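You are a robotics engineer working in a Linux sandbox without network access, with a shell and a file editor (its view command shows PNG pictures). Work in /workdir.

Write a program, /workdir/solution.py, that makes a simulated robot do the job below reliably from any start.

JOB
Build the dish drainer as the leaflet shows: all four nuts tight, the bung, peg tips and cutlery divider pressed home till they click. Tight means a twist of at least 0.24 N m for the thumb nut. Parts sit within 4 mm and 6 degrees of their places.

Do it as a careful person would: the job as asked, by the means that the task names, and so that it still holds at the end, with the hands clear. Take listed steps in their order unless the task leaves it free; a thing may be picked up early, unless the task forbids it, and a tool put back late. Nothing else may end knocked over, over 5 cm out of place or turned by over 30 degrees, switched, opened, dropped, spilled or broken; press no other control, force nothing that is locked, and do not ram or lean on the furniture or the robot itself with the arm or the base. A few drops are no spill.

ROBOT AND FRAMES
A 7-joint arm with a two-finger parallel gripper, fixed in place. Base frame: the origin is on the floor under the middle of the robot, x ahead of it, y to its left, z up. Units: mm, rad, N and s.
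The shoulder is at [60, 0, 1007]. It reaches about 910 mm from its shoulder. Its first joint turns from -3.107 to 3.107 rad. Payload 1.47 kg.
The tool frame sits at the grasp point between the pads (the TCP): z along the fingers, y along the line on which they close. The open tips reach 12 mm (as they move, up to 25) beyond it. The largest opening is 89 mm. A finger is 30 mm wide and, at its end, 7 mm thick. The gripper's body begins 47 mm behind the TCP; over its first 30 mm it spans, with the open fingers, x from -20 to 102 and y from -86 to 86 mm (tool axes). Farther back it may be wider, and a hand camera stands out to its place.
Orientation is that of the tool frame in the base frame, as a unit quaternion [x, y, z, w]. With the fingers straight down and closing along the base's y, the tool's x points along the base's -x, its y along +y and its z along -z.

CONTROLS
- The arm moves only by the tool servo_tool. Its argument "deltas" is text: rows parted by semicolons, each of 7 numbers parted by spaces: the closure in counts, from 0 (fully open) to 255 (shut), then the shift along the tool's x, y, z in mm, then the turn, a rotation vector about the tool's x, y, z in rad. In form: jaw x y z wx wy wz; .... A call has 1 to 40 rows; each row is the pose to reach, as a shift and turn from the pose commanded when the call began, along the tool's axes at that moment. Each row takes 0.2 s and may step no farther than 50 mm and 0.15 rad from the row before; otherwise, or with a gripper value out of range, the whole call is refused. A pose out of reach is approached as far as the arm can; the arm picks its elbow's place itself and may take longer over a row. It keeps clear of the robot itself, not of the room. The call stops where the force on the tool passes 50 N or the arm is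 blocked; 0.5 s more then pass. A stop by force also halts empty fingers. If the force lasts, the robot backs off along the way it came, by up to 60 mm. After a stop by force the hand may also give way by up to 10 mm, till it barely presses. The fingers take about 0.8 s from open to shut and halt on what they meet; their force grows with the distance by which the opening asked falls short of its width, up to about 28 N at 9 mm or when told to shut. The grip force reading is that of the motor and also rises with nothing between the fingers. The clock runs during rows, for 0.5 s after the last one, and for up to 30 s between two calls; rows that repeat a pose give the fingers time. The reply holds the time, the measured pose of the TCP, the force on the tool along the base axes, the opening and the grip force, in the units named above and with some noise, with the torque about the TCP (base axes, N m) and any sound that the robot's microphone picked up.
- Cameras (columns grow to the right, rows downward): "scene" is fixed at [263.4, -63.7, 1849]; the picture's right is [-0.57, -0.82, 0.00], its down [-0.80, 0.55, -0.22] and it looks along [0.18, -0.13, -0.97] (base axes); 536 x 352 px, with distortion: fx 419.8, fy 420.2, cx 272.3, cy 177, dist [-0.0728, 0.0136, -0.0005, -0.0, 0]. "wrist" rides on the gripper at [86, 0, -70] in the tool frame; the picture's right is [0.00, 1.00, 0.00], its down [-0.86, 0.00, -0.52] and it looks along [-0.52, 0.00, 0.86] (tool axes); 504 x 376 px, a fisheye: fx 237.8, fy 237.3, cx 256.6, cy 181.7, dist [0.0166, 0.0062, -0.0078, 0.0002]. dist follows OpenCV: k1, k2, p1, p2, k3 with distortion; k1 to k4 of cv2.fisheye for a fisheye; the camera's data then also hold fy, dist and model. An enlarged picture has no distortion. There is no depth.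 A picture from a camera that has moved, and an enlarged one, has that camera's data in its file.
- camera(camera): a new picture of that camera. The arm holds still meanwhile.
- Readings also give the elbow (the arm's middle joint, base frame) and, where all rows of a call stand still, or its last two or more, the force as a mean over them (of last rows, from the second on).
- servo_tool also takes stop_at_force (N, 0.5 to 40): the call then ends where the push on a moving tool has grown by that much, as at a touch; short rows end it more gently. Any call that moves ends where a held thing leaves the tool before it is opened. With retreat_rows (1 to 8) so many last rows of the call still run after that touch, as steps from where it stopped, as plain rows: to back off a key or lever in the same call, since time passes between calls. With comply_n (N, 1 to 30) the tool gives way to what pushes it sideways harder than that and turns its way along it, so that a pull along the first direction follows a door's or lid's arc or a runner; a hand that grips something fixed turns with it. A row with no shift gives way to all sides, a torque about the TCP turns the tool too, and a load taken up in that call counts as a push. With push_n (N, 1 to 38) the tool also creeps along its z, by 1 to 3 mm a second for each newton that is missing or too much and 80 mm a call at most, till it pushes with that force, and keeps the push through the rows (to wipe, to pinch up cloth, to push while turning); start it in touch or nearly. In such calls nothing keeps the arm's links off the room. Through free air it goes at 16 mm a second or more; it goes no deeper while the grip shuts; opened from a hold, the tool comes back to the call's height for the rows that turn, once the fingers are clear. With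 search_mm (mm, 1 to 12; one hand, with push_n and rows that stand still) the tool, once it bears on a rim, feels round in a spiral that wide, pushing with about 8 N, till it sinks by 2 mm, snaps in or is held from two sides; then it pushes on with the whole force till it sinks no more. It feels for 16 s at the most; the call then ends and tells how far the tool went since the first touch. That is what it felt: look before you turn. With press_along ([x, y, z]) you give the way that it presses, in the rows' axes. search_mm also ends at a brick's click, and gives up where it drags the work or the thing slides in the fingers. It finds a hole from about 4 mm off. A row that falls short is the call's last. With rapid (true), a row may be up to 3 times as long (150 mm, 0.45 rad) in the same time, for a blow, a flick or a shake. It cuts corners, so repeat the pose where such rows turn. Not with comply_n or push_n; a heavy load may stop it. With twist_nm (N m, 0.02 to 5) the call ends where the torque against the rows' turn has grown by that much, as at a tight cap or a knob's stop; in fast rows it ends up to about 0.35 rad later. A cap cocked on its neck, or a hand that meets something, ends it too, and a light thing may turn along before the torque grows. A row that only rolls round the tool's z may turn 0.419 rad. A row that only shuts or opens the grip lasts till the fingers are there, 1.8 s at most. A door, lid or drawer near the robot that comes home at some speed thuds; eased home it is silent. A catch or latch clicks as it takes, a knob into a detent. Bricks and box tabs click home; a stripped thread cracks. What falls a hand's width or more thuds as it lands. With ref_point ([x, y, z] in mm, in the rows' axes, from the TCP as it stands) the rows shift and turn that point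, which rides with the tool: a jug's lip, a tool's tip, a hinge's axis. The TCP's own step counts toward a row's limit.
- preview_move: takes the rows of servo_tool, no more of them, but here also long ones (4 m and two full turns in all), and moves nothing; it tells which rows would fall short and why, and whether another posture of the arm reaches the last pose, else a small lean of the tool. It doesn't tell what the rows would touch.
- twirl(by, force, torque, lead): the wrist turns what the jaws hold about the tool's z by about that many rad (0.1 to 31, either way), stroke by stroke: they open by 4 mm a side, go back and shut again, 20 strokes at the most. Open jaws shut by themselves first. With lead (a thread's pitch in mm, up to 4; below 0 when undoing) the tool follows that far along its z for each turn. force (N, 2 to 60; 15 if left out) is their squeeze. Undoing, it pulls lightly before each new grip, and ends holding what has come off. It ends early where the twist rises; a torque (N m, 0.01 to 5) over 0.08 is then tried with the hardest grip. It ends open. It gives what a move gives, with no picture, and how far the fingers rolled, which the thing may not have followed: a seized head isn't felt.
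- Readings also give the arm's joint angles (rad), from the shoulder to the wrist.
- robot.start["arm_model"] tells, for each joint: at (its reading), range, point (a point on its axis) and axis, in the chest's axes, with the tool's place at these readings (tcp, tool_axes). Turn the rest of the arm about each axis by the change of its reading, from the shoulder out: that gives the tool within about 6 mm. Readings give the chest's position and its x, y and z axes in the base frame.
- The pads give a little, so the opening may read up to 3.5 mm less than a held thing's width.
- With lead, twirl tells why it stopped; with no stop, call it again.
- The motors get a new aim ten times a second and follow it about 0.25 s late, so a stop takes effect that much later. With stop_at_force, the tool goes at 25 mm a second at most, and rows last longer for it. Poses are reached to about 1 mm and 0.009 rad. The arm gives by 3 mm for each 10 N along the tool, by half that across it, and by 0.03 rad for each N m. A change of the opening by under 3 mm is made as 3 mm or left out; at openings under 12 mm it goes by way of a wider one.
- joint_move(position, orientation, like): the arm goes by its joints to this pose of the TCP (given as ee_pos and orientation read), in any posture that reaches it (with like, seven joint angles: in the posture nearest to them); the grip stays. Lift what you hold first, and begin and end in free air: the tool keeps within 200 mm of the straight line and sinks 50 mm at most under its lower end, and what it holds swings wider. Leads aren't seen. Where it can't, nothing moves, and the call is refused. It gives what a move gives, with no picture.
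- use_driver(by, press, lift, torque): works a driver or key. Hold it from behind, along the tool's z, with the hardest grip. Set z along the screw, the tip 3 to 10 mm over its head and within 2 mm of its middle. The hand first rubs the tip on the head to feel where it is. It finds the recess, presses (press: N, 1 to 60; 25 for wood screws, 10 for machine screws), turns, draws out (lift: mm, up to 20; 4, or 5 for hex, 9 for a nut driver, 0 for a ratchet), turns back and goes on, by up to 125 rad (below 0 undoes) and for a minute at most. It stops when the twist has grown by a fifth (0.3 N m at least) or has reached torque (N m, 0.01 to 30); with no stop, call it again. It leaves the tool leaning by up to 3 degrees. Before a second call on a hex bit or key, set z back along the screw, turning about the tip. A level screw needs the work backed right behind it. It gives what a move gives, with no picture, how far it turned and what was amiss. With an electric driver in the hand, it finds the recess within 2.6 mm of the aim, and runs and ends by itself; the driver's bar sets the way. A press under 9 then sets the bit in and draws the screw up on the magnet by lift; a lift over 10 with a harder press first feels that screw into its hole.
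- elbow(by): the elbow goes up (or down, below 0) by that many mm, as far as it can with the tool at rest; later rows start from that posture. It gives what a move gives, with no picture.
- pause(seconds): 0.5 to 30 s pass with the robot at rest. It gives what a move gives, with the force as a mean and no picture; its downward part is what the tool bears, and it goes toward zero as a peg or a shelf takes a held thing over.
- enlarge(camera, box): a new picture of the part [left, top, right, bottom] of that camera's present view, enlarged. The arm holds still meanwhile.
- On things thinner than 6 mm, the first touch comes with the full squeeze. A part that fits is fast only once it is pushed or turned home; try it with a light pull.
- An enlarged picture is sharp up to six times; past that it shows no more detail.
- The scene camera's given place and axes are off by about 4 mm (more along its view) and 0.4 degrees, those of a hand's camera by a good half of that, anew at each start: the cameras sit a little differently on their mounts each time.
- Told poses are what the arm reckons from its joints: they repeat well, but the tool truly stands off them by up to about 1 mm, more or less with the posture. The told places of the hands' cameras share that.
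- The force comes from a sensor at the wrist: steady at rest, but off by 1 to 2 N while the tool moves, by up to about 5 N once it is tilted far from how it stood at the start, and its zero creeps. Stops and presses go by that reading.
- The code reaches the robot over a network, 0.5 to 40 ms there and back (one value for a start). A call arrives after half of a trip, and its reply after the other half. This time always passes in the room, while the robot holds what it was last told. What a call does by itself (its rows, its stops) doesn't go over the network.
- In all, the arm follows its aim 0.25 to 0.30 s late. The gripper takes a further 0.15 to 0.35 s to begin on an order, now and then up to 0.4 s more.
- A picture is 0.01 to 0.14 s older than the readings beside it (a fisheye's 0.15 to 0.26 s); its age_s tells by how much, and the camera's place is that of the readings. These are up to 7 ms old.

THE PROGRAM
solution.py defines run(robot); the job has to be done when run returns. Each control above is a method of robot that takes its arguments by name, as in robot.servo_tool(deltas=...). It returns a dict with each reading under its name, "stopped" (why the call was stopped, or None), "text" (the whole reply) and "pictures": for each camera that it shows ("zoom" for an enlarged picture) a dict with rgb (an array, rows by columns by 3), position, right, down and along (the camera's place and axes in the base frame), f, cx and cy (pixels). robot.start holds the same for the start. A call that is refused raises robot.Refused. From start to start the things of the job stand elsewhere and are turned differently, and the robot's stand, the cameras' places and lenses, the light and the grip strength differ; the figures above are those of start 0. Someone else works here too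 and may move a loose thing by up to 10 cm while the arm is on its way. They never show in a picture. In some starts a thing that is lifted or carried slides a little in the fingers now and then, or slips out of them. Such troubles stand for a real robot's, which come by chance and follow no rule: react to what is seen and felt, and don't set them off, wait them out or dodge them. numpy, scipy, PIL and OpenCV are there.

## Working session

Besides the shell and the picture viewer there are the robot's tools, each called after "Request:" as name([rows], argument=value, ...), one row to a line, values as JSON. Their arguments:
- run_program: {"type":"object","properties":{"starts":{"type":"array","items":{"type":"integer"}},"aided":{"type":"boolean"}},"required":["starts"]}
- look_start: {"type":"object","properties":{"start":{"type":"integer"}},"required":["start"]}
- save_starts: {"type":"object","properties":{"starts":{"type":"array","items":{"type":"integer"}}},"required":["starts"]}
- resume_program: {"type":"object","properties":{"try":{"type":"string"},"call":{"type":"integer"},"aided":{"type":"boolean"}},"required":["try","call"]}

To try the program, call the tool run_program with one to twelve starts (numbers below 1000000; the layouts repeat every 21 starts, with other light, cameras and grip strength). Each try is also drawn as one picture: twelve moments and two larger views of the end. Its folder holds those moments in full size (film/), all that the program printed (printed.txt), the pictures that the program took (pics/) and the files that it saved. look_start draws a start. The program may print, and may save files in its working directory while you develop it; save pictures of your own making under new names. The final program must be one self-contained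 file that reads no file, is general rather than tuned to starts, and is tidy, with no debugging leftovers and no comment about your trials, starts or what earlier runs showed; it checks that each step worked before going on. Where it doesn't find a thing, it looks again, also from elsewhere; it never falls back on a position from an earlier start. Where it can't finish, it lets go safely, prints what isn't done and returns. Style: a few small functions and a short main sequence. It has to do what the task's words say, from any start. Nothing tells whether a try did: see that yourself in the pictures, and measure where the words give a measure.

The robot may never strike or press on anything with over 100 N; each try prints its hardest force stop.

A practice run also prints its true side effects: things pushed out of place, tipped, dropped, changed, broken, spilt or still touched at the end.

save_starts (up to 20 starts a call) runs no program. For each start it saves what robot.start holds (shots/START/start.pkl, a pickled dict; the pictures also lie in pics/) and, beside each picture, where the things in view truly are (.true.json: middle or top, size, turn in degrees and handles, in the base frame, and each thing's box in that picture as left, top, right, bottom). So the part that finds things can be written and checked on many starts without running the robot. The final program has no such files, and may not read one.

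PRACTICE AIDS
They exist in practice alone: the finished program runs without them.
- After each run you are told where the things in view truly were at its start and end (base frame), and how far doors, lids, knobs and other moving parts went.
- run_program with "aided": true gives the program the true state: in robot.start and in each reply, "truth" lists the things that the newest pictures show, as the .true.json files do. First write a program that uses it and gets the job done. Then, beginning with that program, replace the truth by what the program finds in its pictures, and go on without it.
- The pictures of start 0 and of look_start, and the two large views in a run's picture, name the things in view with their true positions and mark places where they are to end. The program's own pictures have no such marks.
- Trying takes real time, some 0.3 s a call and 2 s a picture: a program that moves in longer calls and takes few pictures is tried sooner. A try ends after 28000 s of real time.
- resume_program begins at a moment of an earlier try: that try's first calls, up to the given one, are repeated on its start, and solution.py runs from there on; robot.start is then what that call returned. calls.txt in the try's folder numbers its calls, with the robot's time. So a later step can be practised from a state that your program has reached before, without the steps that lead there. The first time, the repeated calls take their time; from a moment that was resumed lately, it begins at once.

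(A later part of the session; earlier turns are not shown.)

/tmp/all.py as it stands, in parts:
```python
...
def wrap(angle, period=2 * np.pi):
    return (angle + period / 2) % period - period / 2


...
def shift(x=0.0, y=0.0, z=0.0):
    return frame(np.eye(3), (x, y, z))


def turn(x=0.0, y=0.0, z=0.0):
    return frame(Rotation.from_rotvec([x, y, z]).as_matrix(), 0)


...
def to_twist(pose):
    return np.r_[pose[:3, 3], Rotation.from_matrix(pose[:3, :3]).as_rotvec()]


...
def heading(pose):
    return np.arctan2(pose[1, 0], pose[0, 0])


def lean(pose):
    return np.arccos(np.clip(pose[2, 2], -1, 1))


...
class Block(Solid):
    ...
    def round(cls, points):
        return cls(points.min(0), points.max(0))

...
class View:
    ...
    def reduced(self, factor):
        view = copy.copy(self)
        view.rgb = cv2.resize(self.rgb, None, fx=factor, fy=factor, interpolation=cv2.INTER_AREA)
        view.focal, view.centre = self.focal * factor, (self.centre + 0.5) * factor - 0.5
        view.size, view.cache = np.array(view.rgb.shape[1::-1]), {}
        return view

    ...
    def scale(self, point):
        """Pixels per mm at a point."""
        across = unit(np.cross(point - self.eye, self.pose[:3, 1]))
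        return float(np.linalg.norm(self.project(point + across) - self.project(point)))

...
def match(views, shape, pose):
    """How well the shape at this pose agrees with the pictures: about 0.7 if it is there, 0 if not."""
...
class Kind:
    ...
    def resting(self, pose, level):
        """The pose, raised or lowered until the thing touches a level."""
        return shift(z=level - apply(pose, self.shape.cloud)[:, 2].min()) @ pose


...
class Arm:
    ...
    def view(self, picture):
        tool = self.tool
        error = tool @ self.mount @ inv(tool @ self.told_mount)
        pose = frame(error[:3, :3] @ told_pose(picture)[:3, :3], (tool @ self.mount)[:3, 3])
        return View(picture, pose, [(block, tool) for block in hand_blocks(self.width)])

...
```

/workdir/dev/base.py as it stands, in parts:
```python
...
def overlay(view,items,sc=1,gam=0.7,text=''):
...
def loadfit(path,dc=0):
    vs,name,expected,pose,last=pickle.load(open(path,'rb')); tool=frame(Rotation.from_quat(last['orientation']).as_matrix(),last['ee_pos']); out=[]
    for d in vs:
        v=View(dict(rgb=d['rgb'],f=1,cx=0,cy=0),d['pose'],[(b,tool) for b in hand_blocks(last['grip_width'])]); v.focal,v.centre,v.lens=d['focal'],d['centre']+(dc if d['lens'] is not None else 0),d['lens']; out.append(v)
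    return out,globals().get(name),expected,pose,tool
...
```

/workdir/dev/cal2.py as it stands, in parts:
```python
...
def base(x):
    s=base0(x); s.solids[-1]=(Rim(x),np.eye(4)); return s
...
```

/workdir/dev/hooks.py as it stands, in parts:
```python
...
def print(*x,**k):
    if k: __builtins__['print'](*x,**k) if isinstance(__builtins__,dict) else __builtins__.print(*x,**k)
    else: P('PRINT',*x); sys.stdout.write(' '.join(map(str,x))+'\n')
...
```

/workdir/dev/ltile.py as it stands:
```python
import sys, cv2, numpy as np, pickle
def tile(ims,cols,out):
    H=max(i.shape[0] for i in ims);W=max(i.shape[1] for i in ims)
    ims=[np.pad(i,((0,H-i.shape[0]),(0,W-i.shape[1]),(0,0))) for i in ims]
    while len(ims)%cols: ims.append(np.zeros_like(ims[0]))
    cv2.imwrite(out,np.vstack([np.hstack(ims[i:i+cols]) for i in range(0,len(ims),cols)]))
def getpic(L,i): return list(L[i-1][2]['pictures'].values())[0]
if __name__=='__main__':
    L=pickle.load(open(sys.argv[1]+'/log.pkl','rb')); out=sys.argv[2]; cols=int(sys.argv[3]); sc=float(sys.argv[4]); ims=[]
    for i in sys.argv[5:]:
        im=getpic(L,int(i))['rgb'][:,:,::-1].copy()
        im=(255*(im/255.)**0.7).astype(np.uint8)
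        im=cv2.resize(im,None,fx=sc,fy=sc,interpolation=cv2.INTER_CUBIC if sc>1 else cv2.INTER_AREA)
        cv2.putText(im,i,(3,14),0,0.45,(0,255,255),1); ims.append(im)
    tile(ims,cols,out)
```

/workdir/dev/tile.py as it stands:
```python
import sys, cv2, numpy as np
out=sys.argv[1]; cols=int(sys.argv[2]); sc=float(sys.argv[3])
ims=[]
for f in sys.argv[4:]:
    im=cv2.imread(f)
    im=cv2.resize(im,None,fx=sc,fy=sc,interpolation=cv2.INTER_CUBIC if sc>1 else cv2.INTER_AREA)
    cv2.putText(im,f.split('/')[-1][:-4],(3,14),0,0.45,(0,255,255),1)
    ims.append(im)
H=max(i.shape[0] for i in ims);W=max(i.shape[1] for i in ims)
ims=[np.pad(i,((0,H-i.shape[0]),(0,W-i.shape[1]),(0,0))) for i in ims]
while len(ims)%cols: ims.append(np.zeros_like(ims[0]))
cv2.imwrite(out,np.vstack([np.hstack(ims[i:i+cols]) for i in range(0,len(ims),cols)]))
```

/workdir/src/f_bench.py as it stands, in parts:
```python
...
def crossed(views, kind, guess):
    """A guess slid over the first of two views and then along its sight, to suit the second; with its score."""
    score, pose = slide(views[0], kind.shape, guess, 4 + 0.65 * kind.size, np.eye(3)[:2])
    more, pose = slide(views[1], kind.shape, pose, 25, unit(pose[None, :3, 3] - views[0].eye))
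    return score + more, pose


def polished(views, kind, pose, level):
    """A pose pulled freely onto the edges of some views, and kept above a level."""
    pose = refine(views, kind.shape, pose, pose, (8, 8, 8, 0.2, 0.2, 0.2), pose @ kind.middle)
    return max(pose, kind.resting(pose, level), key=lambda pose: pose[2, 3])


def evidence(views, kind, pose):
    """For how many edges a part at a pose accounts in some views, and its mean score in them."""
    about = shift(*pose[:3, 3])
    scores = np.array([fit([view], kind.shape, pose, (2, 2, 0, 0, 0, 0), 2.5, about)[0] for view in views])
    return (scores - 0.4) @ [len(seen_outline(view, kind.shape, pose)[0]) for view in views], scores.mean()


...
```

Request:
resume_program(try="031_start1", call=1020)

```text
start 1: the program ran to its end; ended at 1947 s after 98 calls; force stops 0; side effects: none; picture: runs/039_start1/film.png
truly, at the start (base frame, mm): dish drainer base middle [427.0, 306.0, 761.0], turned -52.0 degrees; bamboo rail middle [324.0, 508.0, 749.0], turned 40.0 degrees; bamboo rail middle [270.0, 563.0, 749.0], turned 36.0 degrees; plate hoop middle [600.0, 112.0, 795.0], turned -50.0 degrees; plate hoop middle [623.0, 85.0, 795.0], turned -50.0 degrees; plate hoop middle [647.0, 58.0, 795.0], turned -50.0 degrees; plate hoop middle [667.0, 34.0, 795.0], turned -50.0 degrees; plate hoop middle [693.0, 3.0, 795.0], turned -50.0 degrees; glass peg middle [683.0, 170.0, 801.0], turned -50.0 degrees; glass peg middle [721.0, 124.0, 801.0], turned -50.0 degrees; glass peg middle [760.0, 78.0, 801.0], turned -50.0 degrees; cutlery cup middle [256.0, 672.0, 790.0], turned 19.0 degrees; drain bung middle [432.0, 63.0, 753.0], turned 75.0 degrees; thumb nut middle [169.0, 429.0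, 748.0], turned -139.0 degrees; thumb nut middle [78.0, 457.0, 748.0], turned 83.0 degrees; thumb nut middle [516.0, -22.0, 748.0], turned 11.0 degrees
truly, at the end (base frame, mm): dish drainer base middle [427.0, 306.0, 761.0], turned -52.0 degrees; bamboo rail middle [366.0, 259.0, 762.0], turned -52.0 degrees; bamboo rail middle [437.0, 314.0, 762.0], turned -52.0 degrees; plate hoop middle [400.0, 289.0, 804.0], turned -52.0 degrees; plate hoop middle [380.0, 315.0, 804.0], turned -52.0 degrees; plate hoop middle [424.0, 258.0, 804.0], turned -52.0 degrees; plate hoop middle [448.0, 227.0, 804.0], turned -52.0 degrees; plate hoop middle [360.0, 341.0, 804.0], turned -52.0 degrees; glass peg middle [414.0, 445.0, 810.0], turned 23.0 degrees; glass peg middle [459.0, 389.0, 810.0], turned 52.0 degrees; glass peg middle [502.0, 331.0, 810.0], turned -22.0 degrees; cutlery cup middle [551.0, 267.0, 803.0], turned 94.0 degrees; drain bung middle [412.0, 272.0, 767.0], turned -69.0 degrees; thumb nut middle [169.0, 429.0, 748.0], turned -139.0 degrees; thumb nut middle [510.0, 219.0, 783.0], turned -12.0 degrees; thumb nut middle [364.0, 409.0, 783.0], turned 79.0 degrees
```

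```bash
cd /workdir; grep -E "PRINT|EXAM|chose|REST|DONE|fit confirm|stock|inserted|fit sight_held" runs/035_start6/out.txt | cut -c1-170 | head -75
```

```text
[147 237]    stock gone [] lack [] [1, 2] 7.1s
[147 237]    chose rail [375. 437. 740.] polar [507.47   0.53  -0.     0.  ] at [-36.   0.  28.] 0.4s
[150 248]    stock gone [] lack [] [3] 0.3s
[150 248]    chose rail [450. 518. 740.] polar [684.24   0.02  -0.     0.  ] at [36.  0. 28.] 0.4s
[153 252]    fit confirm RAIL [4] 0.73 at [472.18 547.2  739.9 ] d [21.86 29.63  0.  ] [ 0.    0.   -0.28] 0.2s
[153 252] PRINT trying again: the rail is not as it was
[160 259]    stock gone [('nut', [269.0, 223.0])] lack ['rail', 'nut'] [5, 6] 3.1s
[168 268]    EXAMINE rail [439. 507.] (array([449.6, 519.2, 739.9]), 'lean 0', False) 30.4s ('0.92', [103, 104])
[168 268]    chose rail [371. 436. 740.] polar [504.3    0.53   0.    -0.  ] at [-36.   0.  28.] 0.4s
[171 301]    stock gone [] lack [] [105] 0.3s
[171 301]    chose rail [450. 519. 740.] polar [685.09   0.03   0.    -0.  ] at [-36.  -0.  28.] 0.4s
[174 306]    fit confirm RAIL [106] 0.73 at [449.5  519.08 739.9 ] d [-0.12 -0.1  -0.  ] [0.   0.   0.15] 0.2s
[180 312]    fit sight_held RAIL [107] 0.83 at [450.27 519.03 764.21] d [-0.16 -0.04 -0.06] [ 0.06 -0.04 -0.17] 0.1s
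[180 312]    fit sight_held RAIL [108] 0.83 at [450.35 519.14 764.22] d [-0.08  0.07 -0.04] [ 0.06  0.   -0.18] 0.0s
[180 312]    fit sight_held RAIL [109] 0.83 at [450.25 519.01 764.12] d [-0.17 -0.06 -0.14] [ 0.05 -0.   -0.17] 0.3s
[186 325]    fit sight_held RAIL [111] 0.84 at [544.36 266.93 801.68] d [-0.3   0.3  -0.24] [-0.02  0.34  0.01] 0.1s
[186 325]    fit sight_held RAIL [112] 0.84 at [544.63 266.69 801.29] d [-0.03  0.06 -0.63] [-0.02  0.36  0.02] 0.0s
[186 325]    fit sight_held RAIL [113] 0.84 at [544.48 266.82 801.41] d [-0.18  0.19 -0.51] [-0.02  0.39  0.01] 0.3s
[189 331]    inserted rail [0.4  0.25 0.06] [-0.09 -0.1  -0.13]
[193 335] DONE rail
[193 335]    chose rail [371. 436. 740.] polar [535.69   0.49   0.    -0.  ] at [ 0.  0. 28.] 0.2s
[197 342]    stock gone [('rail', [371.0, 436.0])] lack ['rail'] [115] 0.4s
[203 347]    stock gone [('nut', [269.0, 223.0])] lack ['nut'] [116, 117] 6.0s
[203 347]    chose rail [439. 172. 740.] polar [408.5   -1.41   0.     0.  ] at [-36.   0.  28.] 0.4s
[206 358]    fit confirm RAIL [118] 0.48 at [435.09 168.71 739.9 ] d [-3.43 -3.45 -0.  ] [0.   0.   0.98] 0.2s
[206 358] PRINT trying again: the rail is not as it was
[213 366]    stock gone [] lack ['rail'] [119, 120] 8.2s
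[221 380]    EXAMINE rail [437. 200.] (array([428.3, 183.4, 781.6]), 'lean 91', True) 30.7s ('0.61', [217, 218])
[221 380]    chose rail [428. 183. 782.] polar [420.45   1.84  -0.02   0.03] at [ 3. 27.  9.] 7.6s
[224 415]    stock gone [] lack [] [219] 0.2s
[224 415]    chose rail [428. 183. 782.] polar [420.45   1.84  -0.02   0.03] at [ 3. 27.  9.] 7.5s
[227 425]    fit confirm RAIL [220] 0.42 at [424.48 182.29 781.62] d [-3.79 -1.13 -0.02] [-0.12 -0.26 -0.56] 0.2s
[227 425] PRINT trying again: the rail is not as it was
[234 433]    stock gone [] lack ['rail'] [221, 222] 6.7s
[242 446]    EXAMINE rail [438. 197.] (array([445.5, 187.7, 781.1]), 'lean 88', True) 30.7s ('0.63', [319, 320])
[242 446]    chose rail [446. 188. 781.] polar [420.02  -1.3    0.03   0.12] at [-0. 25.  9.] 7.5s
[245 480]    stock gone [('nut', [268.0, 222.0])] lack ['nut'] [321] 0.2s
[251 486]    stock gone [] lack [] [322, 323] 2.1s
[251 486]    chose rail [446. 188. 781.] polar [420.02  -1.3    0.03   0.12] at [-0. 25.  9.] 7.6s
[254 500]    fit confirm RAIL [324] 0.54 at [443.58 195.17 780.97] d [-1.95  7.49 -0.12] [-0.02  0.27 -2.12] 0.2s
[259 507] PRINT trying again: the fingers missed the rail
[259 507]    chose rail [444. 195. 781.] polar [422.05  -1.29   0.03   0.01] at [-3. 27.  9.] 7.5s
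[263 518]    stock gone [('nut', [268.0, 223.0])] lack ['nut'] [325] 0.2s
[269 524]    stock gone [] lack [] [326, 327] 2.2s
[269 524]    chose rail [444. 195. 781.] polar [422.05  -1.29   0.03   0.01] at [-3. 27.  9.] 7.6s
[272 538]    fit confirm RAIL [328] 0.55 at [443.24 196.76 780.93] d [-0.34  1.58 -0.05] [ 0.08  0.08 -0.29] 0.2s
[276 544] PRINT trying again: the fingers missed the rail
[276 544]    chose rail [443. 197. 781.] polar [422.39  -1.28   0.03   0.01] at [-3. 27.  9.] 7.6s
[280 555]    stock gone [('nut', [268.0, 223.0])] lack ['nut'] [329] 0.2s
[286 562]    stock gone [] lack [] [330, 331] 2.2s
[286 562]    chose rail [443. 197. 781.] polar [422.39  -1.28   0.03   0.01] at [-3. 27.  9.] 7.7s
[289 575]    fit confirm RAIL [332] 0.56 at [443.24 197.18 780.9 ] d [-0.    0.43 -0.03] [ 0.09 -0.03  0.21] 0.2s
[294 582] PRINT trying again: the fingers missed the rail
[294 582]    chose rail [443. 197. 781.] polar [422.58  -1.28   0.03   0.01] at [-3. 27.  9.] 7.5s
[298 593]    stock gone [('nut', [268.0, 223.0])] lack ['nut'] [333] 0.2s
[304 600]    stock gone [] lack [] [334, 335] 2.2s
[304 600]    chose rail [443. 197. 781.] polar [422.58  -1.28   0.03   0.01] at [-3. 27.  9.] 7.6s
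[307 613]    fit confirm RAIL [336] 0.55 at [443.4  197.69 780.86] d [ 0.16  0.51 -0.03] [ 0.09 -0.02  0.16] 0.2s
[312 620] PRINT trying again: the fingers missed the rail
[312 620] PRINT trying again: the rail is out of reach or hemmed in
[319 636]    stock gone [] lack ['rail'] [337, 338] 8.2s
[327 650]    EXAMINE rail [437. 198.] (array([428.2, 183.7, 780.7]), 'lean 91', True) 31.0s ('0.61', [435, 436])
[327 650]    chose rail [428. 184. 781.] polar [420.54   1.84  -0.02   0.03] at [ 3. 27.  9.] 7.5s
[330 685]    stock gone [] lack [] [437] 0.3s
[330 685]    chose rail [428. 184. 781.] polar [420.54   1.84  -0.02   0.03] at [ 3. 27.  9.] 7.6s
[333 695]    fit confirm RAIL [438] 0.41 at [424.33 182.68 780.67] d [-3.83 -1.05 -0.02] [-0.1  -0.17 -0.42] 0.2s
[333 695] PRINT trying again: the rail is not as it was
[340 703]    stock gone [] lack ['rail'] [439, 440] 6.6s
[348 715]    EXAMINE rail [438. 197.] (array([428. , 184.1, 781.9]), 'lean 91', True) 31.0s ('0.61', [537, 538])
[348 715]    chose rail [428. 184. 782.] polar [420.59   1.84  -0.02   0.03] at [ 3. 27.  9.] 7.7s
[351 750]    stock gone [] lack [] [539] 0.3s
[351 750]    chose rail [428. 184. 782.] polar [420.59   1.84  -0.02   0.03] at [ 3. 27.  9.] 7.7s
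[354 761]    fit confirm RAIL [540] 0.41 at [424.14 183.68 781.83] d [-3.88 -0.46 -0.02] [-0.13 -0.28 -0.2 ] 0.2s
[354 761] PRINT trying again: the rail is not as it was
[361 769]    stock gone [] lack ['rail'] [541, 542] 6.9s
```

```bash
cd /workdir; grep -vE "pause" runs/037_start2/out.txt | cut -c1-190 | head -75
```

```text
[117 0] STATE step 1 rail
[118 210]    servo 2 255 -0.495 -0.223 -64 -0 -0 -0  > 534.6 -9.9 890.5 F -0.2 -0.4 0.1 T 0.0 w 0.0 J-0.3,0.1,0.2,2.1,-0.0,0.9,0.7
[119 212]    servo 8 0 -85.2 70.2 -150 0.0872 0.26 -0.702  > 425.3 -6.3 1039.7 F -0.1 -0.4 0.0 T 0.02 w 88.7 J-0.1,-0.6,0.1,2.5,0.1,1.0,-0.0
[122 214]    servo 4 0 -15.2 -105 -4.34 0.0793 -0.001 -0.285  > 412.2 100.3 1039.2 F -0.2 -0.8 0.3 T 0.02 w 88.7 J0.0,-0.6,0.2,2.5,0.1,1.0,-0.1
[124 215]    stock gone [] lack [] [1, 2] 5.3s
[124 215]    chose rail [523.  64. 740.] polar [539.16   0.13  -0.     0.  ] at [72.  0. 28.] 0.4s
[125 223]    servo 7 163 122 83 188 -0.0365 -0.263 0.277  > 595.6 64.2 889.5 F 0.1 -0.5 0.1 T 0.0 w 31.9 J-0.1,0.3,0.2,1.9,-0.1,1.0,0.2
[127 224]    stock gone [] lack [] [3] 1.1s
[127 224]    chose rail [523.  65. 740.] polar [538.93   0.13  -0.     0.  ] at [72.  0. 28.] 0.5s
[128 228]    servo 5 163 -0.42 -0.721 96.9 0.0018 -0.0012 -0.0018  > 595.7 64.8 793.3 F 0.1 -0.5 0.5 T 0.0 w 31.9 J-0.1,0.5,0.2,1.9,-0.1,0.7,0.2
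[130 228]    fit confirm RAIL [4] 0.73 at [523.06  65.15 739.8 ] d [ 0.01  0.23 -0.  ] [-0.    0.   -0.04] 0.2s
[131 230]    servo 1 163 0.0612 -0.003 5.03 0.0006 0.0012 0.0019  > 595.7 64.9 787.8 F 0.0 -0.3 0.0 T 0.01 w 31.9 J-0.0,0.5,0.2,1.9,-0.1,0.7,0.2
[132 230]    servo 1 163 -1 0.0068 0 -0 0 -0.0087  > 593.7 64.5 787.9 F -0.3 -0.4 0.0 T 0.01 w 31.9 J-0.1,0.5,0.2,2.0,-0.1,0.7,0.2
[133 232]    servo 4 163 0 0 19.5 -0 -0 -0 {'stop_at_force': 8} > 594.0 64.1 767.9 F 0.0 -0.4 0.0 T 0.0 w 31.9 J-0.0,0.5,0.2,2.0,-0.1,0.7,0.2
[134 233]    servo 1 255 0 0 0 0 0 0  > 593.9 64.2 767.9 F -0.4 -0.3 0.0 T 0.0 w 23.9 J-0.0,0.5,0.2,2.0,-0.1,0.7,0.2
[135 234]    servo 3 255 0 0 -24 -0 -0 -0  > 594.1 65.0 792.4 F -0.1 -0.2 -1.4 T 0.0 w 23.9 J-0.1,0.5,0.2,2.0,-0.1,0.7,0.2
[137 235]    fit sight_held RAIL [5] 0.88 at [523.43  64.99 763.87] d [-0.15  0.15 -0.15] [-0.14  0.09 -0.01] 0.0s
[137 235]    fit sight_held RAIL [6] 0.88 at [523.61  64.99 763.56] d [ 0.03  0.14 -0.46] [-0.13 -0.18  0.  ] 0.0s
[137 235]    fit sight_held RAIL [7] 0.89 at [523.41  64.99 763.51] d [-0.16  0.15 -0.51] [-0.13 -0.05 -0.01] 0.2s
[137 235]    WAY rail corners 0 n 20 z [24, 36, 58, 58, 58, 58, 58, 58, 58, 58] 64
[138 243]    servo 20 255 -56.2 146 -39.8 -0.0002 -0.0038 -1.63  > 537.5 -81.9 831.5 F -0.2 -0.2 -0.9 T 0.0 w 23.9 J-0.6,0.3,0.4,2.2,-0.2,0.8,-1.7
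[140 244]    fit sight_fixture BASE [8] 0.71 at [ 529.85 -153.39  739.7 ] d [-0.57 -0.19 -0.1 ] [ 0.01 -0.1  -0.06] 0.2s
[141 245]    servo 1 255 -0.0839 -0.45 1.8 0.0003 -0.0003 -0.0003  > 537.8 -81.7 830.1 F -0.1 -0.2 -0.9 T 0.0 w 23.9 J-0.6,0.3,0.4,2.2,-0.2,0.7,-1.7
[143 246]    fit sight_held RAIL [9] 0.84 at [ 541.7  -152.82  801.65] d [-0.12 -0.32 -0.11] [-0.08 -0.09 -0.06] 0.1s
[143 246]    fit sight_held RAIL [10] 0.83 at [ 541.68 -152.43  801.56] d [-0.14  0.07 -0.21] [-0.06 -0.4  -0.06] 0.0s
[143 246]    fit sight_held RAIL [11] 0.84 at [ 541.7  -152.89  801.32] d [-0.12 -0.39 -0.45] [-0.08 -0.26 -0.06] 0.2s
[144 247]    servo 1 255 0.324 0.0701 16 0.0016 -0.0019 -0.002  > 538.1 -81.5 814.1 F -0.3 -0.5 -0.8 T 0.0 w 23.9 J-0.6,0.3,0.4,2.2,-0.2,0.7,-1.7
[145 249]    servo 4 255 0.0324 0.0298 8 -0 -0 -0 {'stop_at_force': 6} > 538.0 -81.3 806.2 F -0.1 -0.1 -0.9 T 0.0 w 23.9 J-0.6,0.3,0.4,2.2,-0.2,0.7,-1.7
[146 250]    servo 17 255 0.134 0.123 33 -0 -0 -0 {'stop_at_force': 6} > 538.1 -81.4 803.4 F -0.3 -0.3 -0.6 T 0.02 w 23.9 J-0.6,0.3,0.4,2.2,-0.2,0.7,-1.7 stopped in row 4: the force on the t
[147 252]    servo 16 255 0.0385 0.13 30.2 0 0 0 {'stop_at_force': 14} > 538.1 -81.4 802.5 F -0.8 -0.3 0.6 T 0.02 w 23.9 J-0.6,0.3,0.4,2.2,-0.2,0.7,-1.7 stopped in row 6: the force on the to
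[148 253]    servo 6 255 0.0275 -0.074 -17.7 -0 -0 -0 {'stop_at_force': 7} > 536.7 -80.9 802.3 F -2.4 0.7 -1.8 T 0.13 w 23.9 J-0.6,0.3,0.4,2.2,-0.2,0.7,-1.7 stopped in row 3: the force on th
[148 253]    inserted rail [ 0.61  0.44 21.14] [ 0.2  -0.    0.48]
[149 254]    servo 1 163 0 0 0 0 0 0  > 538.0 -82.0 803.5 F 0.0 -0.2 -0.1 T 0.0 w 32.5 J-0.6,0.3,0.4,2.2,-0.2,0.7,-1.7
[150 255]    servo 3 163 -0.13 -0.235 -32.5 0 0 -0  > 537.4 -82.0 835.2 F 0.2 0.0 -0.2 T 0.01 w 32.5 J-0.6,0.3,0.4,2.2,-0.2,0.8,-1.7
[152 256]    fit inspect RAIL [12] 0.46 at [ 541.63 -152.66  765.73] d [-0.19 -0.02 12.93] [-0.21  0.03  0.18] 0.1s
[153 257]    servo 2 163 -0.223 -0.303 -54.9 -0 -0 -0  > 536.9 -81.7 890.1 F 0.0 0.1 -0.3 T -0.01 w 32.5 J-0.6,0.1,0.4,2.1,-0.1,0.9,-1.7
[154 258]    servo 2 163 0.02 0.0273 4.94 -0 0 0  > 537.3 -81.5 885.8 F 0.1 -0.2 -0.1 T 0.0 w 32.5 J-0.6,0.2,0.4,2.1,-0.1,0.9,-1.7
[156 259]    fit sight_fixture BASE [13] 0.65 at [ 528.57 -152.53  740.58] d [-1.28  0.86  0.78] [ 0.01 -0.08  0.36] 0.1s
[157 259]    fit inspect RAIL [14] 0.81 at [ 540.82 -151.98  769.34] d [ 0.29 -0.27 16.54] [ 0.4  -2.55 -0.01] 0.2s
[158 260]    servo 1 163 -0.0188 -0.0199 -4.6 -0 0 -0  > 537.4 -81.5 890.1 F 0.1 -0.1 -0.2 T 0.0 w 32.5 J-0.6,0.2,0.4,2.1,-0.1,0.9,-1.7
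[159 265]    servo 19 255 -71.4 -0.91 33.3 0.0017 0.007 2.1  > 541.3 -152.8 857.2 F -0.2 -0.3 0.1 T 0.0 w 0.0 J-0.5,0.3,0.2,2.1,-0.1,0.8,0.2
[160 265]    servo 1 255 -0 0 33 0 0 0  > 541.6 -152.8 824.0 F -0.1 -0.3 -0.2 T 0.01 w 0.0 J-0.5,0.3,0.1,2.1,-0.1,0.7,0.2
[161 266]    servo 1 255 -0.898 0.439 0 0 0 0  > 540.0 -153.2 824.0 F 0.1 -0.1 -0.1 T 0.01 w 0.0 J-0.5,0.3,0.1,2.1,-0.1,0.7,0.2
[162 268]    servo 10 255 0 -0 20 0 -0 0 {'stop_at_force': 4} > 540.4 -153.2 813.3 F -0.2 -0.2 0.0 T 0.01 w 0.0 J-0.5,0.3,0.1,2.1,-0.1,0.7,0.2 stopped in row 8: the force on the tool changed
[163 269]    servo 3 255 0.0168 0.0105 7 0 0 0  > 540.5 -153.5 812.8 F -5.0 1.3 11.5 T 0.03 w 0.0 J-0.5,0.3,0.1,2.1,-0.1,0.7,0.2
[164 270]    servo 2 255 -1.01 -0.0129 5.75 -0 0 0  > 540.5 -153.5 811.8 F -8.1 1.9 21.4 T 0.04 w 0.0 J-0.5,0.3,0.1,2.1,-0.1,0.7,0.2
[165 271]    servo 2 255 0.998 0.0047 -11.3 -0 0 0  > 539.8 -153.0 812.0 F -0.2 0.1 0.3 T 0.02 w 0.0 J-0.4,0.3,0.1,2.1,-0.1,0.7,0.2
[166 272]    servo 2 255 -0.072 -0.0448 -30 -0 0 0  > 540.0 -152.9 841.7 F 0.0 -0.1 -0.3 T 0.0 w 0.0 J-0.5,0.3,0.1,2.1,-0.1,0.8,0.2
[168 273]    fit inspect RAIL [15] 0.70 at [ 540.51 -151.56  764.59] d [-0.03  0.15 11.79] [-0.02 -1.48  1.15] 0.1s
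[169 274]    servo 2 255 -0.0873 -0.0783 -48.1 -0 0 -0  > 539.8 -152.9 889.8 F 0.0 0.1 -0.3 T -0.01 w 0.0 J-0.5,0.2,0.1,2.0,-0.0,0.9,0.2
[170 275]    servo 3 255 -0.205 -1.01 37.7 -0.0017 0.0018 -0.0234  > 540.6 -151.4 852.1 F -0.1 -0.1 0.0 T -0.01 w 0.0 J-0.4,0.3,0.1,2.1,-0.0,0.8,0.2
[171 276]    servo 1 255 -0 -0 33 -0 -0 -0  > 541.5 -152.3 819.3 F 0.0 0.1 0.0 T 0.0 w 0.0 J-0.4,0.3,0.1,2.1,-0.1,0.7,0.2
[172 277]    servo 1 255 -0.907 0.421 0 -0 0 -0  > 538.8 -152.2 818.8 F 0.0 -0.3 0.0 T 0.01 w 0.0 J-0.4,0.3,0.1,2.1,-0.1,0.7,0.2
[173 278]    servo 10 255 0 -0 20 0 0 -0 {'stop_at_force': 4} > 539.2 -151.4 812.1 F -0.1 0.1 0.0 T 0.01 w 0.0 J-0.4,0.3,0.1,2.1,-0.1,0.7,0.2 stopped in row 6: the force on the tool changed 
[174 280]    servo 3 255 -0.0107 0.0167 7 -0 0 0  > 539.3 -151.5 811.9 F -5.8 1.7 13.3 T 0.02 w 0.0 J-0.4,0.3,0.1,2.1,-0.1,0.7,0.2
[175 280]    servo 2 255 -1.12 0.14 4.85 -0 -0 0  > 539.3 -151.6 811.7 F -7.1 2.9 20.1 T 0.03 w 0.0 J-0.4,0.3,0.1,2.1,-0.1,0.7,0.2
[176 281]    servo 2 255 1.13 -0.155 -11.4 -0 -0 0  > 539.2 -151.5 811.8 F -0.4 0.0 0.7 T 0.01 w 0.0 J-0.4,0.3,0.1,2.1,-0.1,0.7,0.2
[177 282]    servo 2 255 0.0458 -0.0714 -30 -0 -0 0  > 539.7 -151.7 842.0 F -0.1 0.1 -0.3 T 0.0 w 0.0 J-0.4,0.3,0.1,2.1,-0.0,0.8,0.2
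[179 283]    fit inspect RAIL [16] 0.69 at [ 540.43 -151.58  763.83] d [-0.1   0.13 11.03] [-0.14 -1.36  1.24] 0.1s
[180 284]    servo 2 255 0.0734 -0.115 -48.1 0 -0 0  > 538.9 -151.5 889.7 F -0.1 0.2 -0.3 T 0.01 w 0.0 J-0.4,0.2,0.1,2.0,-0.0,0.9,0.1
[181 286]    servo 3 255 1.14 0.112 38.5 -0.0024 -0.0015 0.0017  > 540.9 -151.9 851.3 F 0.0 0.0 -0.3 T 0.02 w 0.0 J-0.4,0.3,0.1,2.1,-0.1,0.8,0.2
[182 286]    servo 1 255 0 -0 33 -0 -0 -0  > 541.0 -151.9 818.8 F -0.2 -0.3 -0.4 T 0.01 w 0.0 J-0.4,0.3,0.1,2.1,-0.1,0.7,0.2
[183 287]    servo 1 255 -0.908 0.42 0 -0 0 -0.0087  > 540.0 -151.9 817.9 F 0.1 -0.1 -0.1 T 0.0 w 0.0 J-0.4,0.3,0.1,2.1,-0.1,0.7,0.2
[184 289]    servo 10 255 -0 -0 20 0 -0 -0 {'stop_at_force': 4} > 539.6 -152.5 811.8 F -0.2 0.1 0.3 T 0.0 w 0.0 J-0.4,0.3,0.1,2.1,-0.1,0.7,0.2 stopped in row 6: the force on the tool changed
[185 290]    servo 3 255 0.0047 -0.044 7 -0 -0 0  > 539.7 -152.6 811.6 F -5.8 1.7 13.3 T 0.02 w 0.0 J-0.4,0.3,0.1,2.1,-0.1,0.7,0.2
[186 291]    servo 2 255 -1.1 0.0895 5 -0 -0 0  > 539.7 -152.6 811.4 F -8.6 2.2 22.1 T 0.02 w 0.0 J-0.4,0.3,0.1,2.1,-0.1,0.7,0.2
[187 292]    servo 2 255 1.09 -0.048 -11.6 -0 0 0  > 539.6 -152.6 811.5 F -0.3 0.1 0.6 T 0.0 w 0.0 J-0.4,0.3,0.1,2.1,-0.1,0.7,0.2
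[188 293]    servo 2 255 -0.0201 0.189 -30 0 0 0  > 539.1 -152.4 840.8 F -0.5 0.5 -0.4 T -0.01 w 0.0 J-0.4,0.3,0.1,2.1,-0.1,0.8,0.2
[190 294]    fit inspect RAIL [17] 0.69 at [ 540.5  -151.65  763.04] d [-0.03  0.05 10.24] [-0.05 -1.32  1.31] 0.1s
[190 294] PRINT trying again: the rail does not go home
[191 295]    servo 3 255 -0.0218 0.204 -32.5 0 0 0  > 539.3 -152.2 873.9 F 0.0 0.0 -0.2 T 0.0 w 0.0 J-0.4,0.2,0.1,2.1,-0.0,0.9,0.2
[193 296]    fit inspect RAIL [18] 0.70 at [ 540.46 -151.59  761.82] d [-0.08  0.11  9.02] [-0.11 -0.88  1.22] 0.1s
[194 297]    servo 1 255 -0.0107 0.101 -16 -0 0 0  > 538.8 -152.6 889.2 F 0.0 -0.1 -0.1 T 0.0 w 0.0 J-0.4,0.2,0.1,2.0,-0.0,0.9,0.2
[195 298]    servo 3 255 0.656 -1.18 40.5 0.0063 0.0007 0.002  > 540.2 -151.6 849.4 F 0.1 0.0 0.0 T 0.0 w 0.0 J-0.4,0.3,0.1,2.1,-0.0,0.8,0.2
[196 299]    servo 1 255 -0 0 33 0 0 -0  > 540.3 -151.9 816.1 F 0.0 -0.4 -0.2 T 0.01 w 0.0 J-0.4,0.3,0.1,2.1,-0.0,0.7,0.2
```

```bash
cd /workdir; python3 dev/tile.py /tmp/t.jpg 4 0.9 runs/035_start6/fits/{001,002,004,116,118,217,218,324}.jpg runs/037_start2/fits/{001,002,003,012}.jpg
```

```text
(no output)
```

View /tmp/t.jpg

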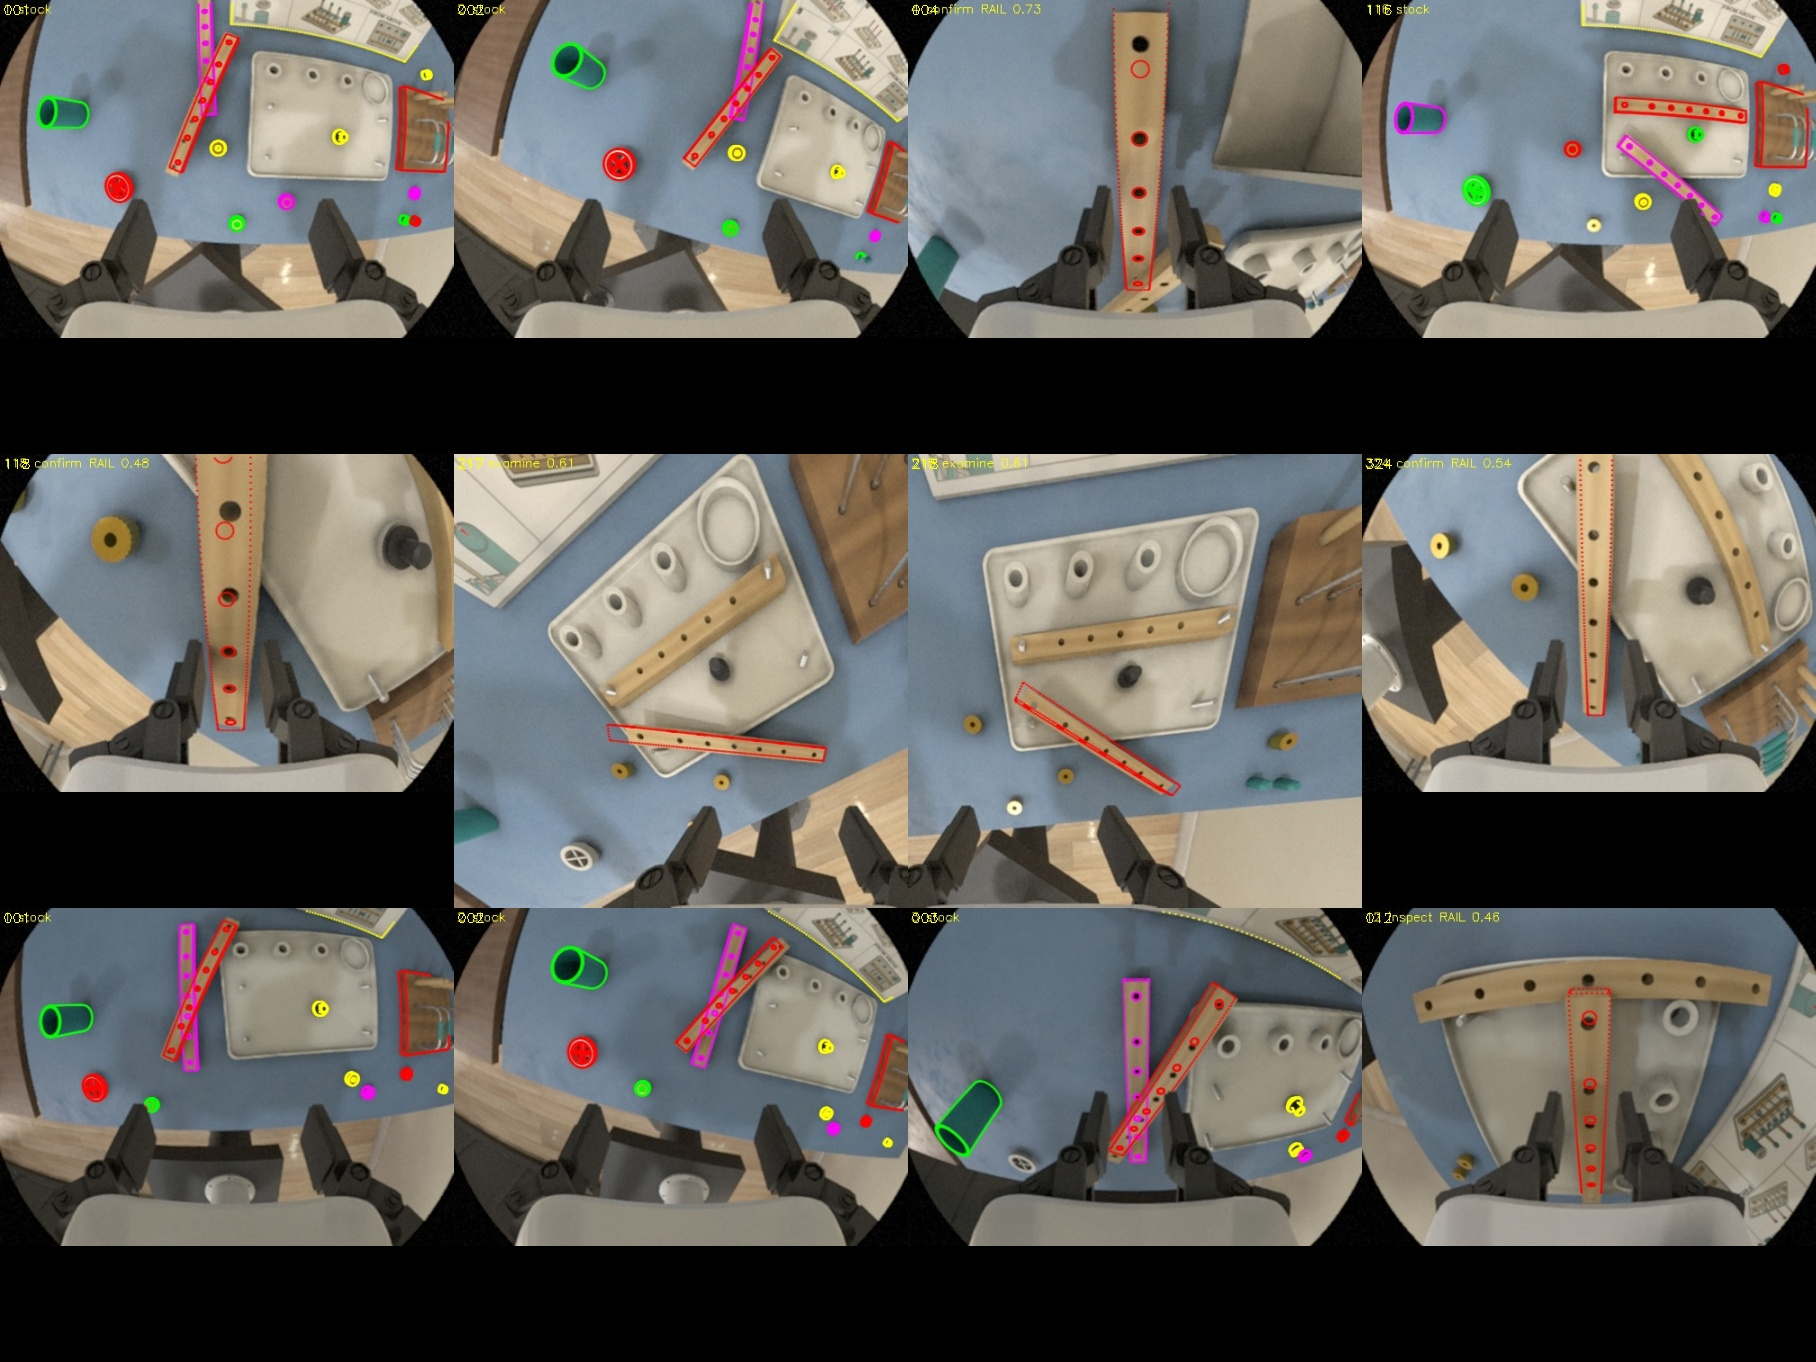

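```bash
cd /workdir/dev; cat > ex5.py <<'E'
exec(open('/workdir/dev/base.py').read())
views,kind,exp,po,tool=loadfit('/workdir/runs/035_start6/fits/217.pkl'); point=exp[:3,3]; level=point[2]-10
true=shift(437,180,758)@turn(z=np.radians(100)); true=polished(views,kind,true,level)
print('true',np.round(evidence(views,kind,true),2),(true@kind.middle)[:3,3],np.degrees([lean(true),heading(true)]).round(),'point',point)
small=[view.reduced(min(30/(kind.size*view.scale(point)),1)) for view in views]
for yaw in np.arange(0,2*np.pi,0.16):
    if abs(wrap(yaw-heading(true),np.pi))<0.35:
        g=kind.resting(shift(*point)@turn(z=yaw)@inv(kind.middle),level); s,p=crossed(small,kind,g)
        q=polished(small,kind,p,level); r=polished(views,kind,q,level)
        print(np.degrees(yaw).round(),round(s,2),(p@kind.middle)[:3,3],(q@kind.middle)[:3,3],(r@kind.middle)[:3,3],np.degrees([lean(r),heading(r)]).round(),np.round(evidence(views,kind,r),2))
E
python3 ex5.py
```

```text
true [192.6   0.6] [435.86 180.54 778.95] [  8. 100.] point [437.12 199.82 762.9 ]
83.0 0.45 [434.59 169.5  775.88] [439.67 167.24 782.09] [440.08 166.35 787.78] [ 2. 89.] [-129.49    0.26]
92.0 0.66 [446.31 190.63 761.9 ] [446.62 188.25 775.06] [446.75 185.75 784.03] [ 9. 94.] [-56.2    0.34]
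101.0 0.98 [432.57 195.27 761.9 ] [434.18 188.59 769.46] [435.85 180.6  778.89] [  8. 100.] [194.82   0.61]
110.0 0.56 [449.07 206.19 741.73] [444.49 205.65 763.47] [444.43 205.78 768.58] [  3. 108.] [-130.02    0.25]
119.0 0.48 [468.83 215.74 742.43] [461.78 213.45 772.98] [462.91 211.92 775.73] [  6. 119.] [-186.58    0.2 ]
266.0 0.52 [433.57 166.42 768.92] [438.74 167.01 773.95] [439.5  167.39 777.72] [  4. -91.] [-151.83    0.24]
275.0 0.66 [444.44 191.37 741.47] [443.31 189.59 784.03] [445.67 188.26 779.96] [  7. -86.] [-145.1     0.25]
284.0 0.76 [430.59 204.13 748.25] [431.57 202.91 763.66] [431.87 202.98 776.  ] [  7. -80.] [105.16   0.51]
293.0 0.49 [449.57 194.61 748.47] [443.43 198.65 762.39] [444.02 195.67 767.73] [  4. -71.] [-134.07    0.26]
```

```bash
cd /workdir/dev; cat > ex5.py <<'E'
exec(open('/workdir/dev/base.py').read())
views,kind,exp,po,tool=loadfit('/workdir/runs/035_start6/fits/217.pkl'); point=exp[:3,3]; level=point[2]-10
true=shift(437,180,758)@turn(z=np.radians(100)); pol=polished(views,kind,true,level)
print(evidence(views,kind,true),evidence(views,kind,pol),evidence(views,kind,po),[match([v],kind.shape,true) for v in views],[match([v],kind.shape,pol) for v in views], np.degrees(to_twist(inv(true)@pol)[3:]))
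ims=[overlay(v,[(kind.shape,p)],2)[400:800] for p in (true,pol) for v in views]
cv2.imwrite('/tmp/t.jpg',np.vstack([np.hstack(ims[:2]),np.hstack(ims[2:])]))
E
python3 ex5.py
```

```text
(np.float64(296.9637380424291), np.float64(0.71321343717183)) (np.float64(192.60164708555766), np.float64(0.6031800531313842)) (np.float64(357.2845034435249), np.float64(0.7764506101997102)) [np.float64(0.6507597562172108), np.float64(0.6725242319876746)] [np.float64(0.5997372040081455), np.float64(0.5550210539990739)] [-3.9  -6.95 -0.09]
```

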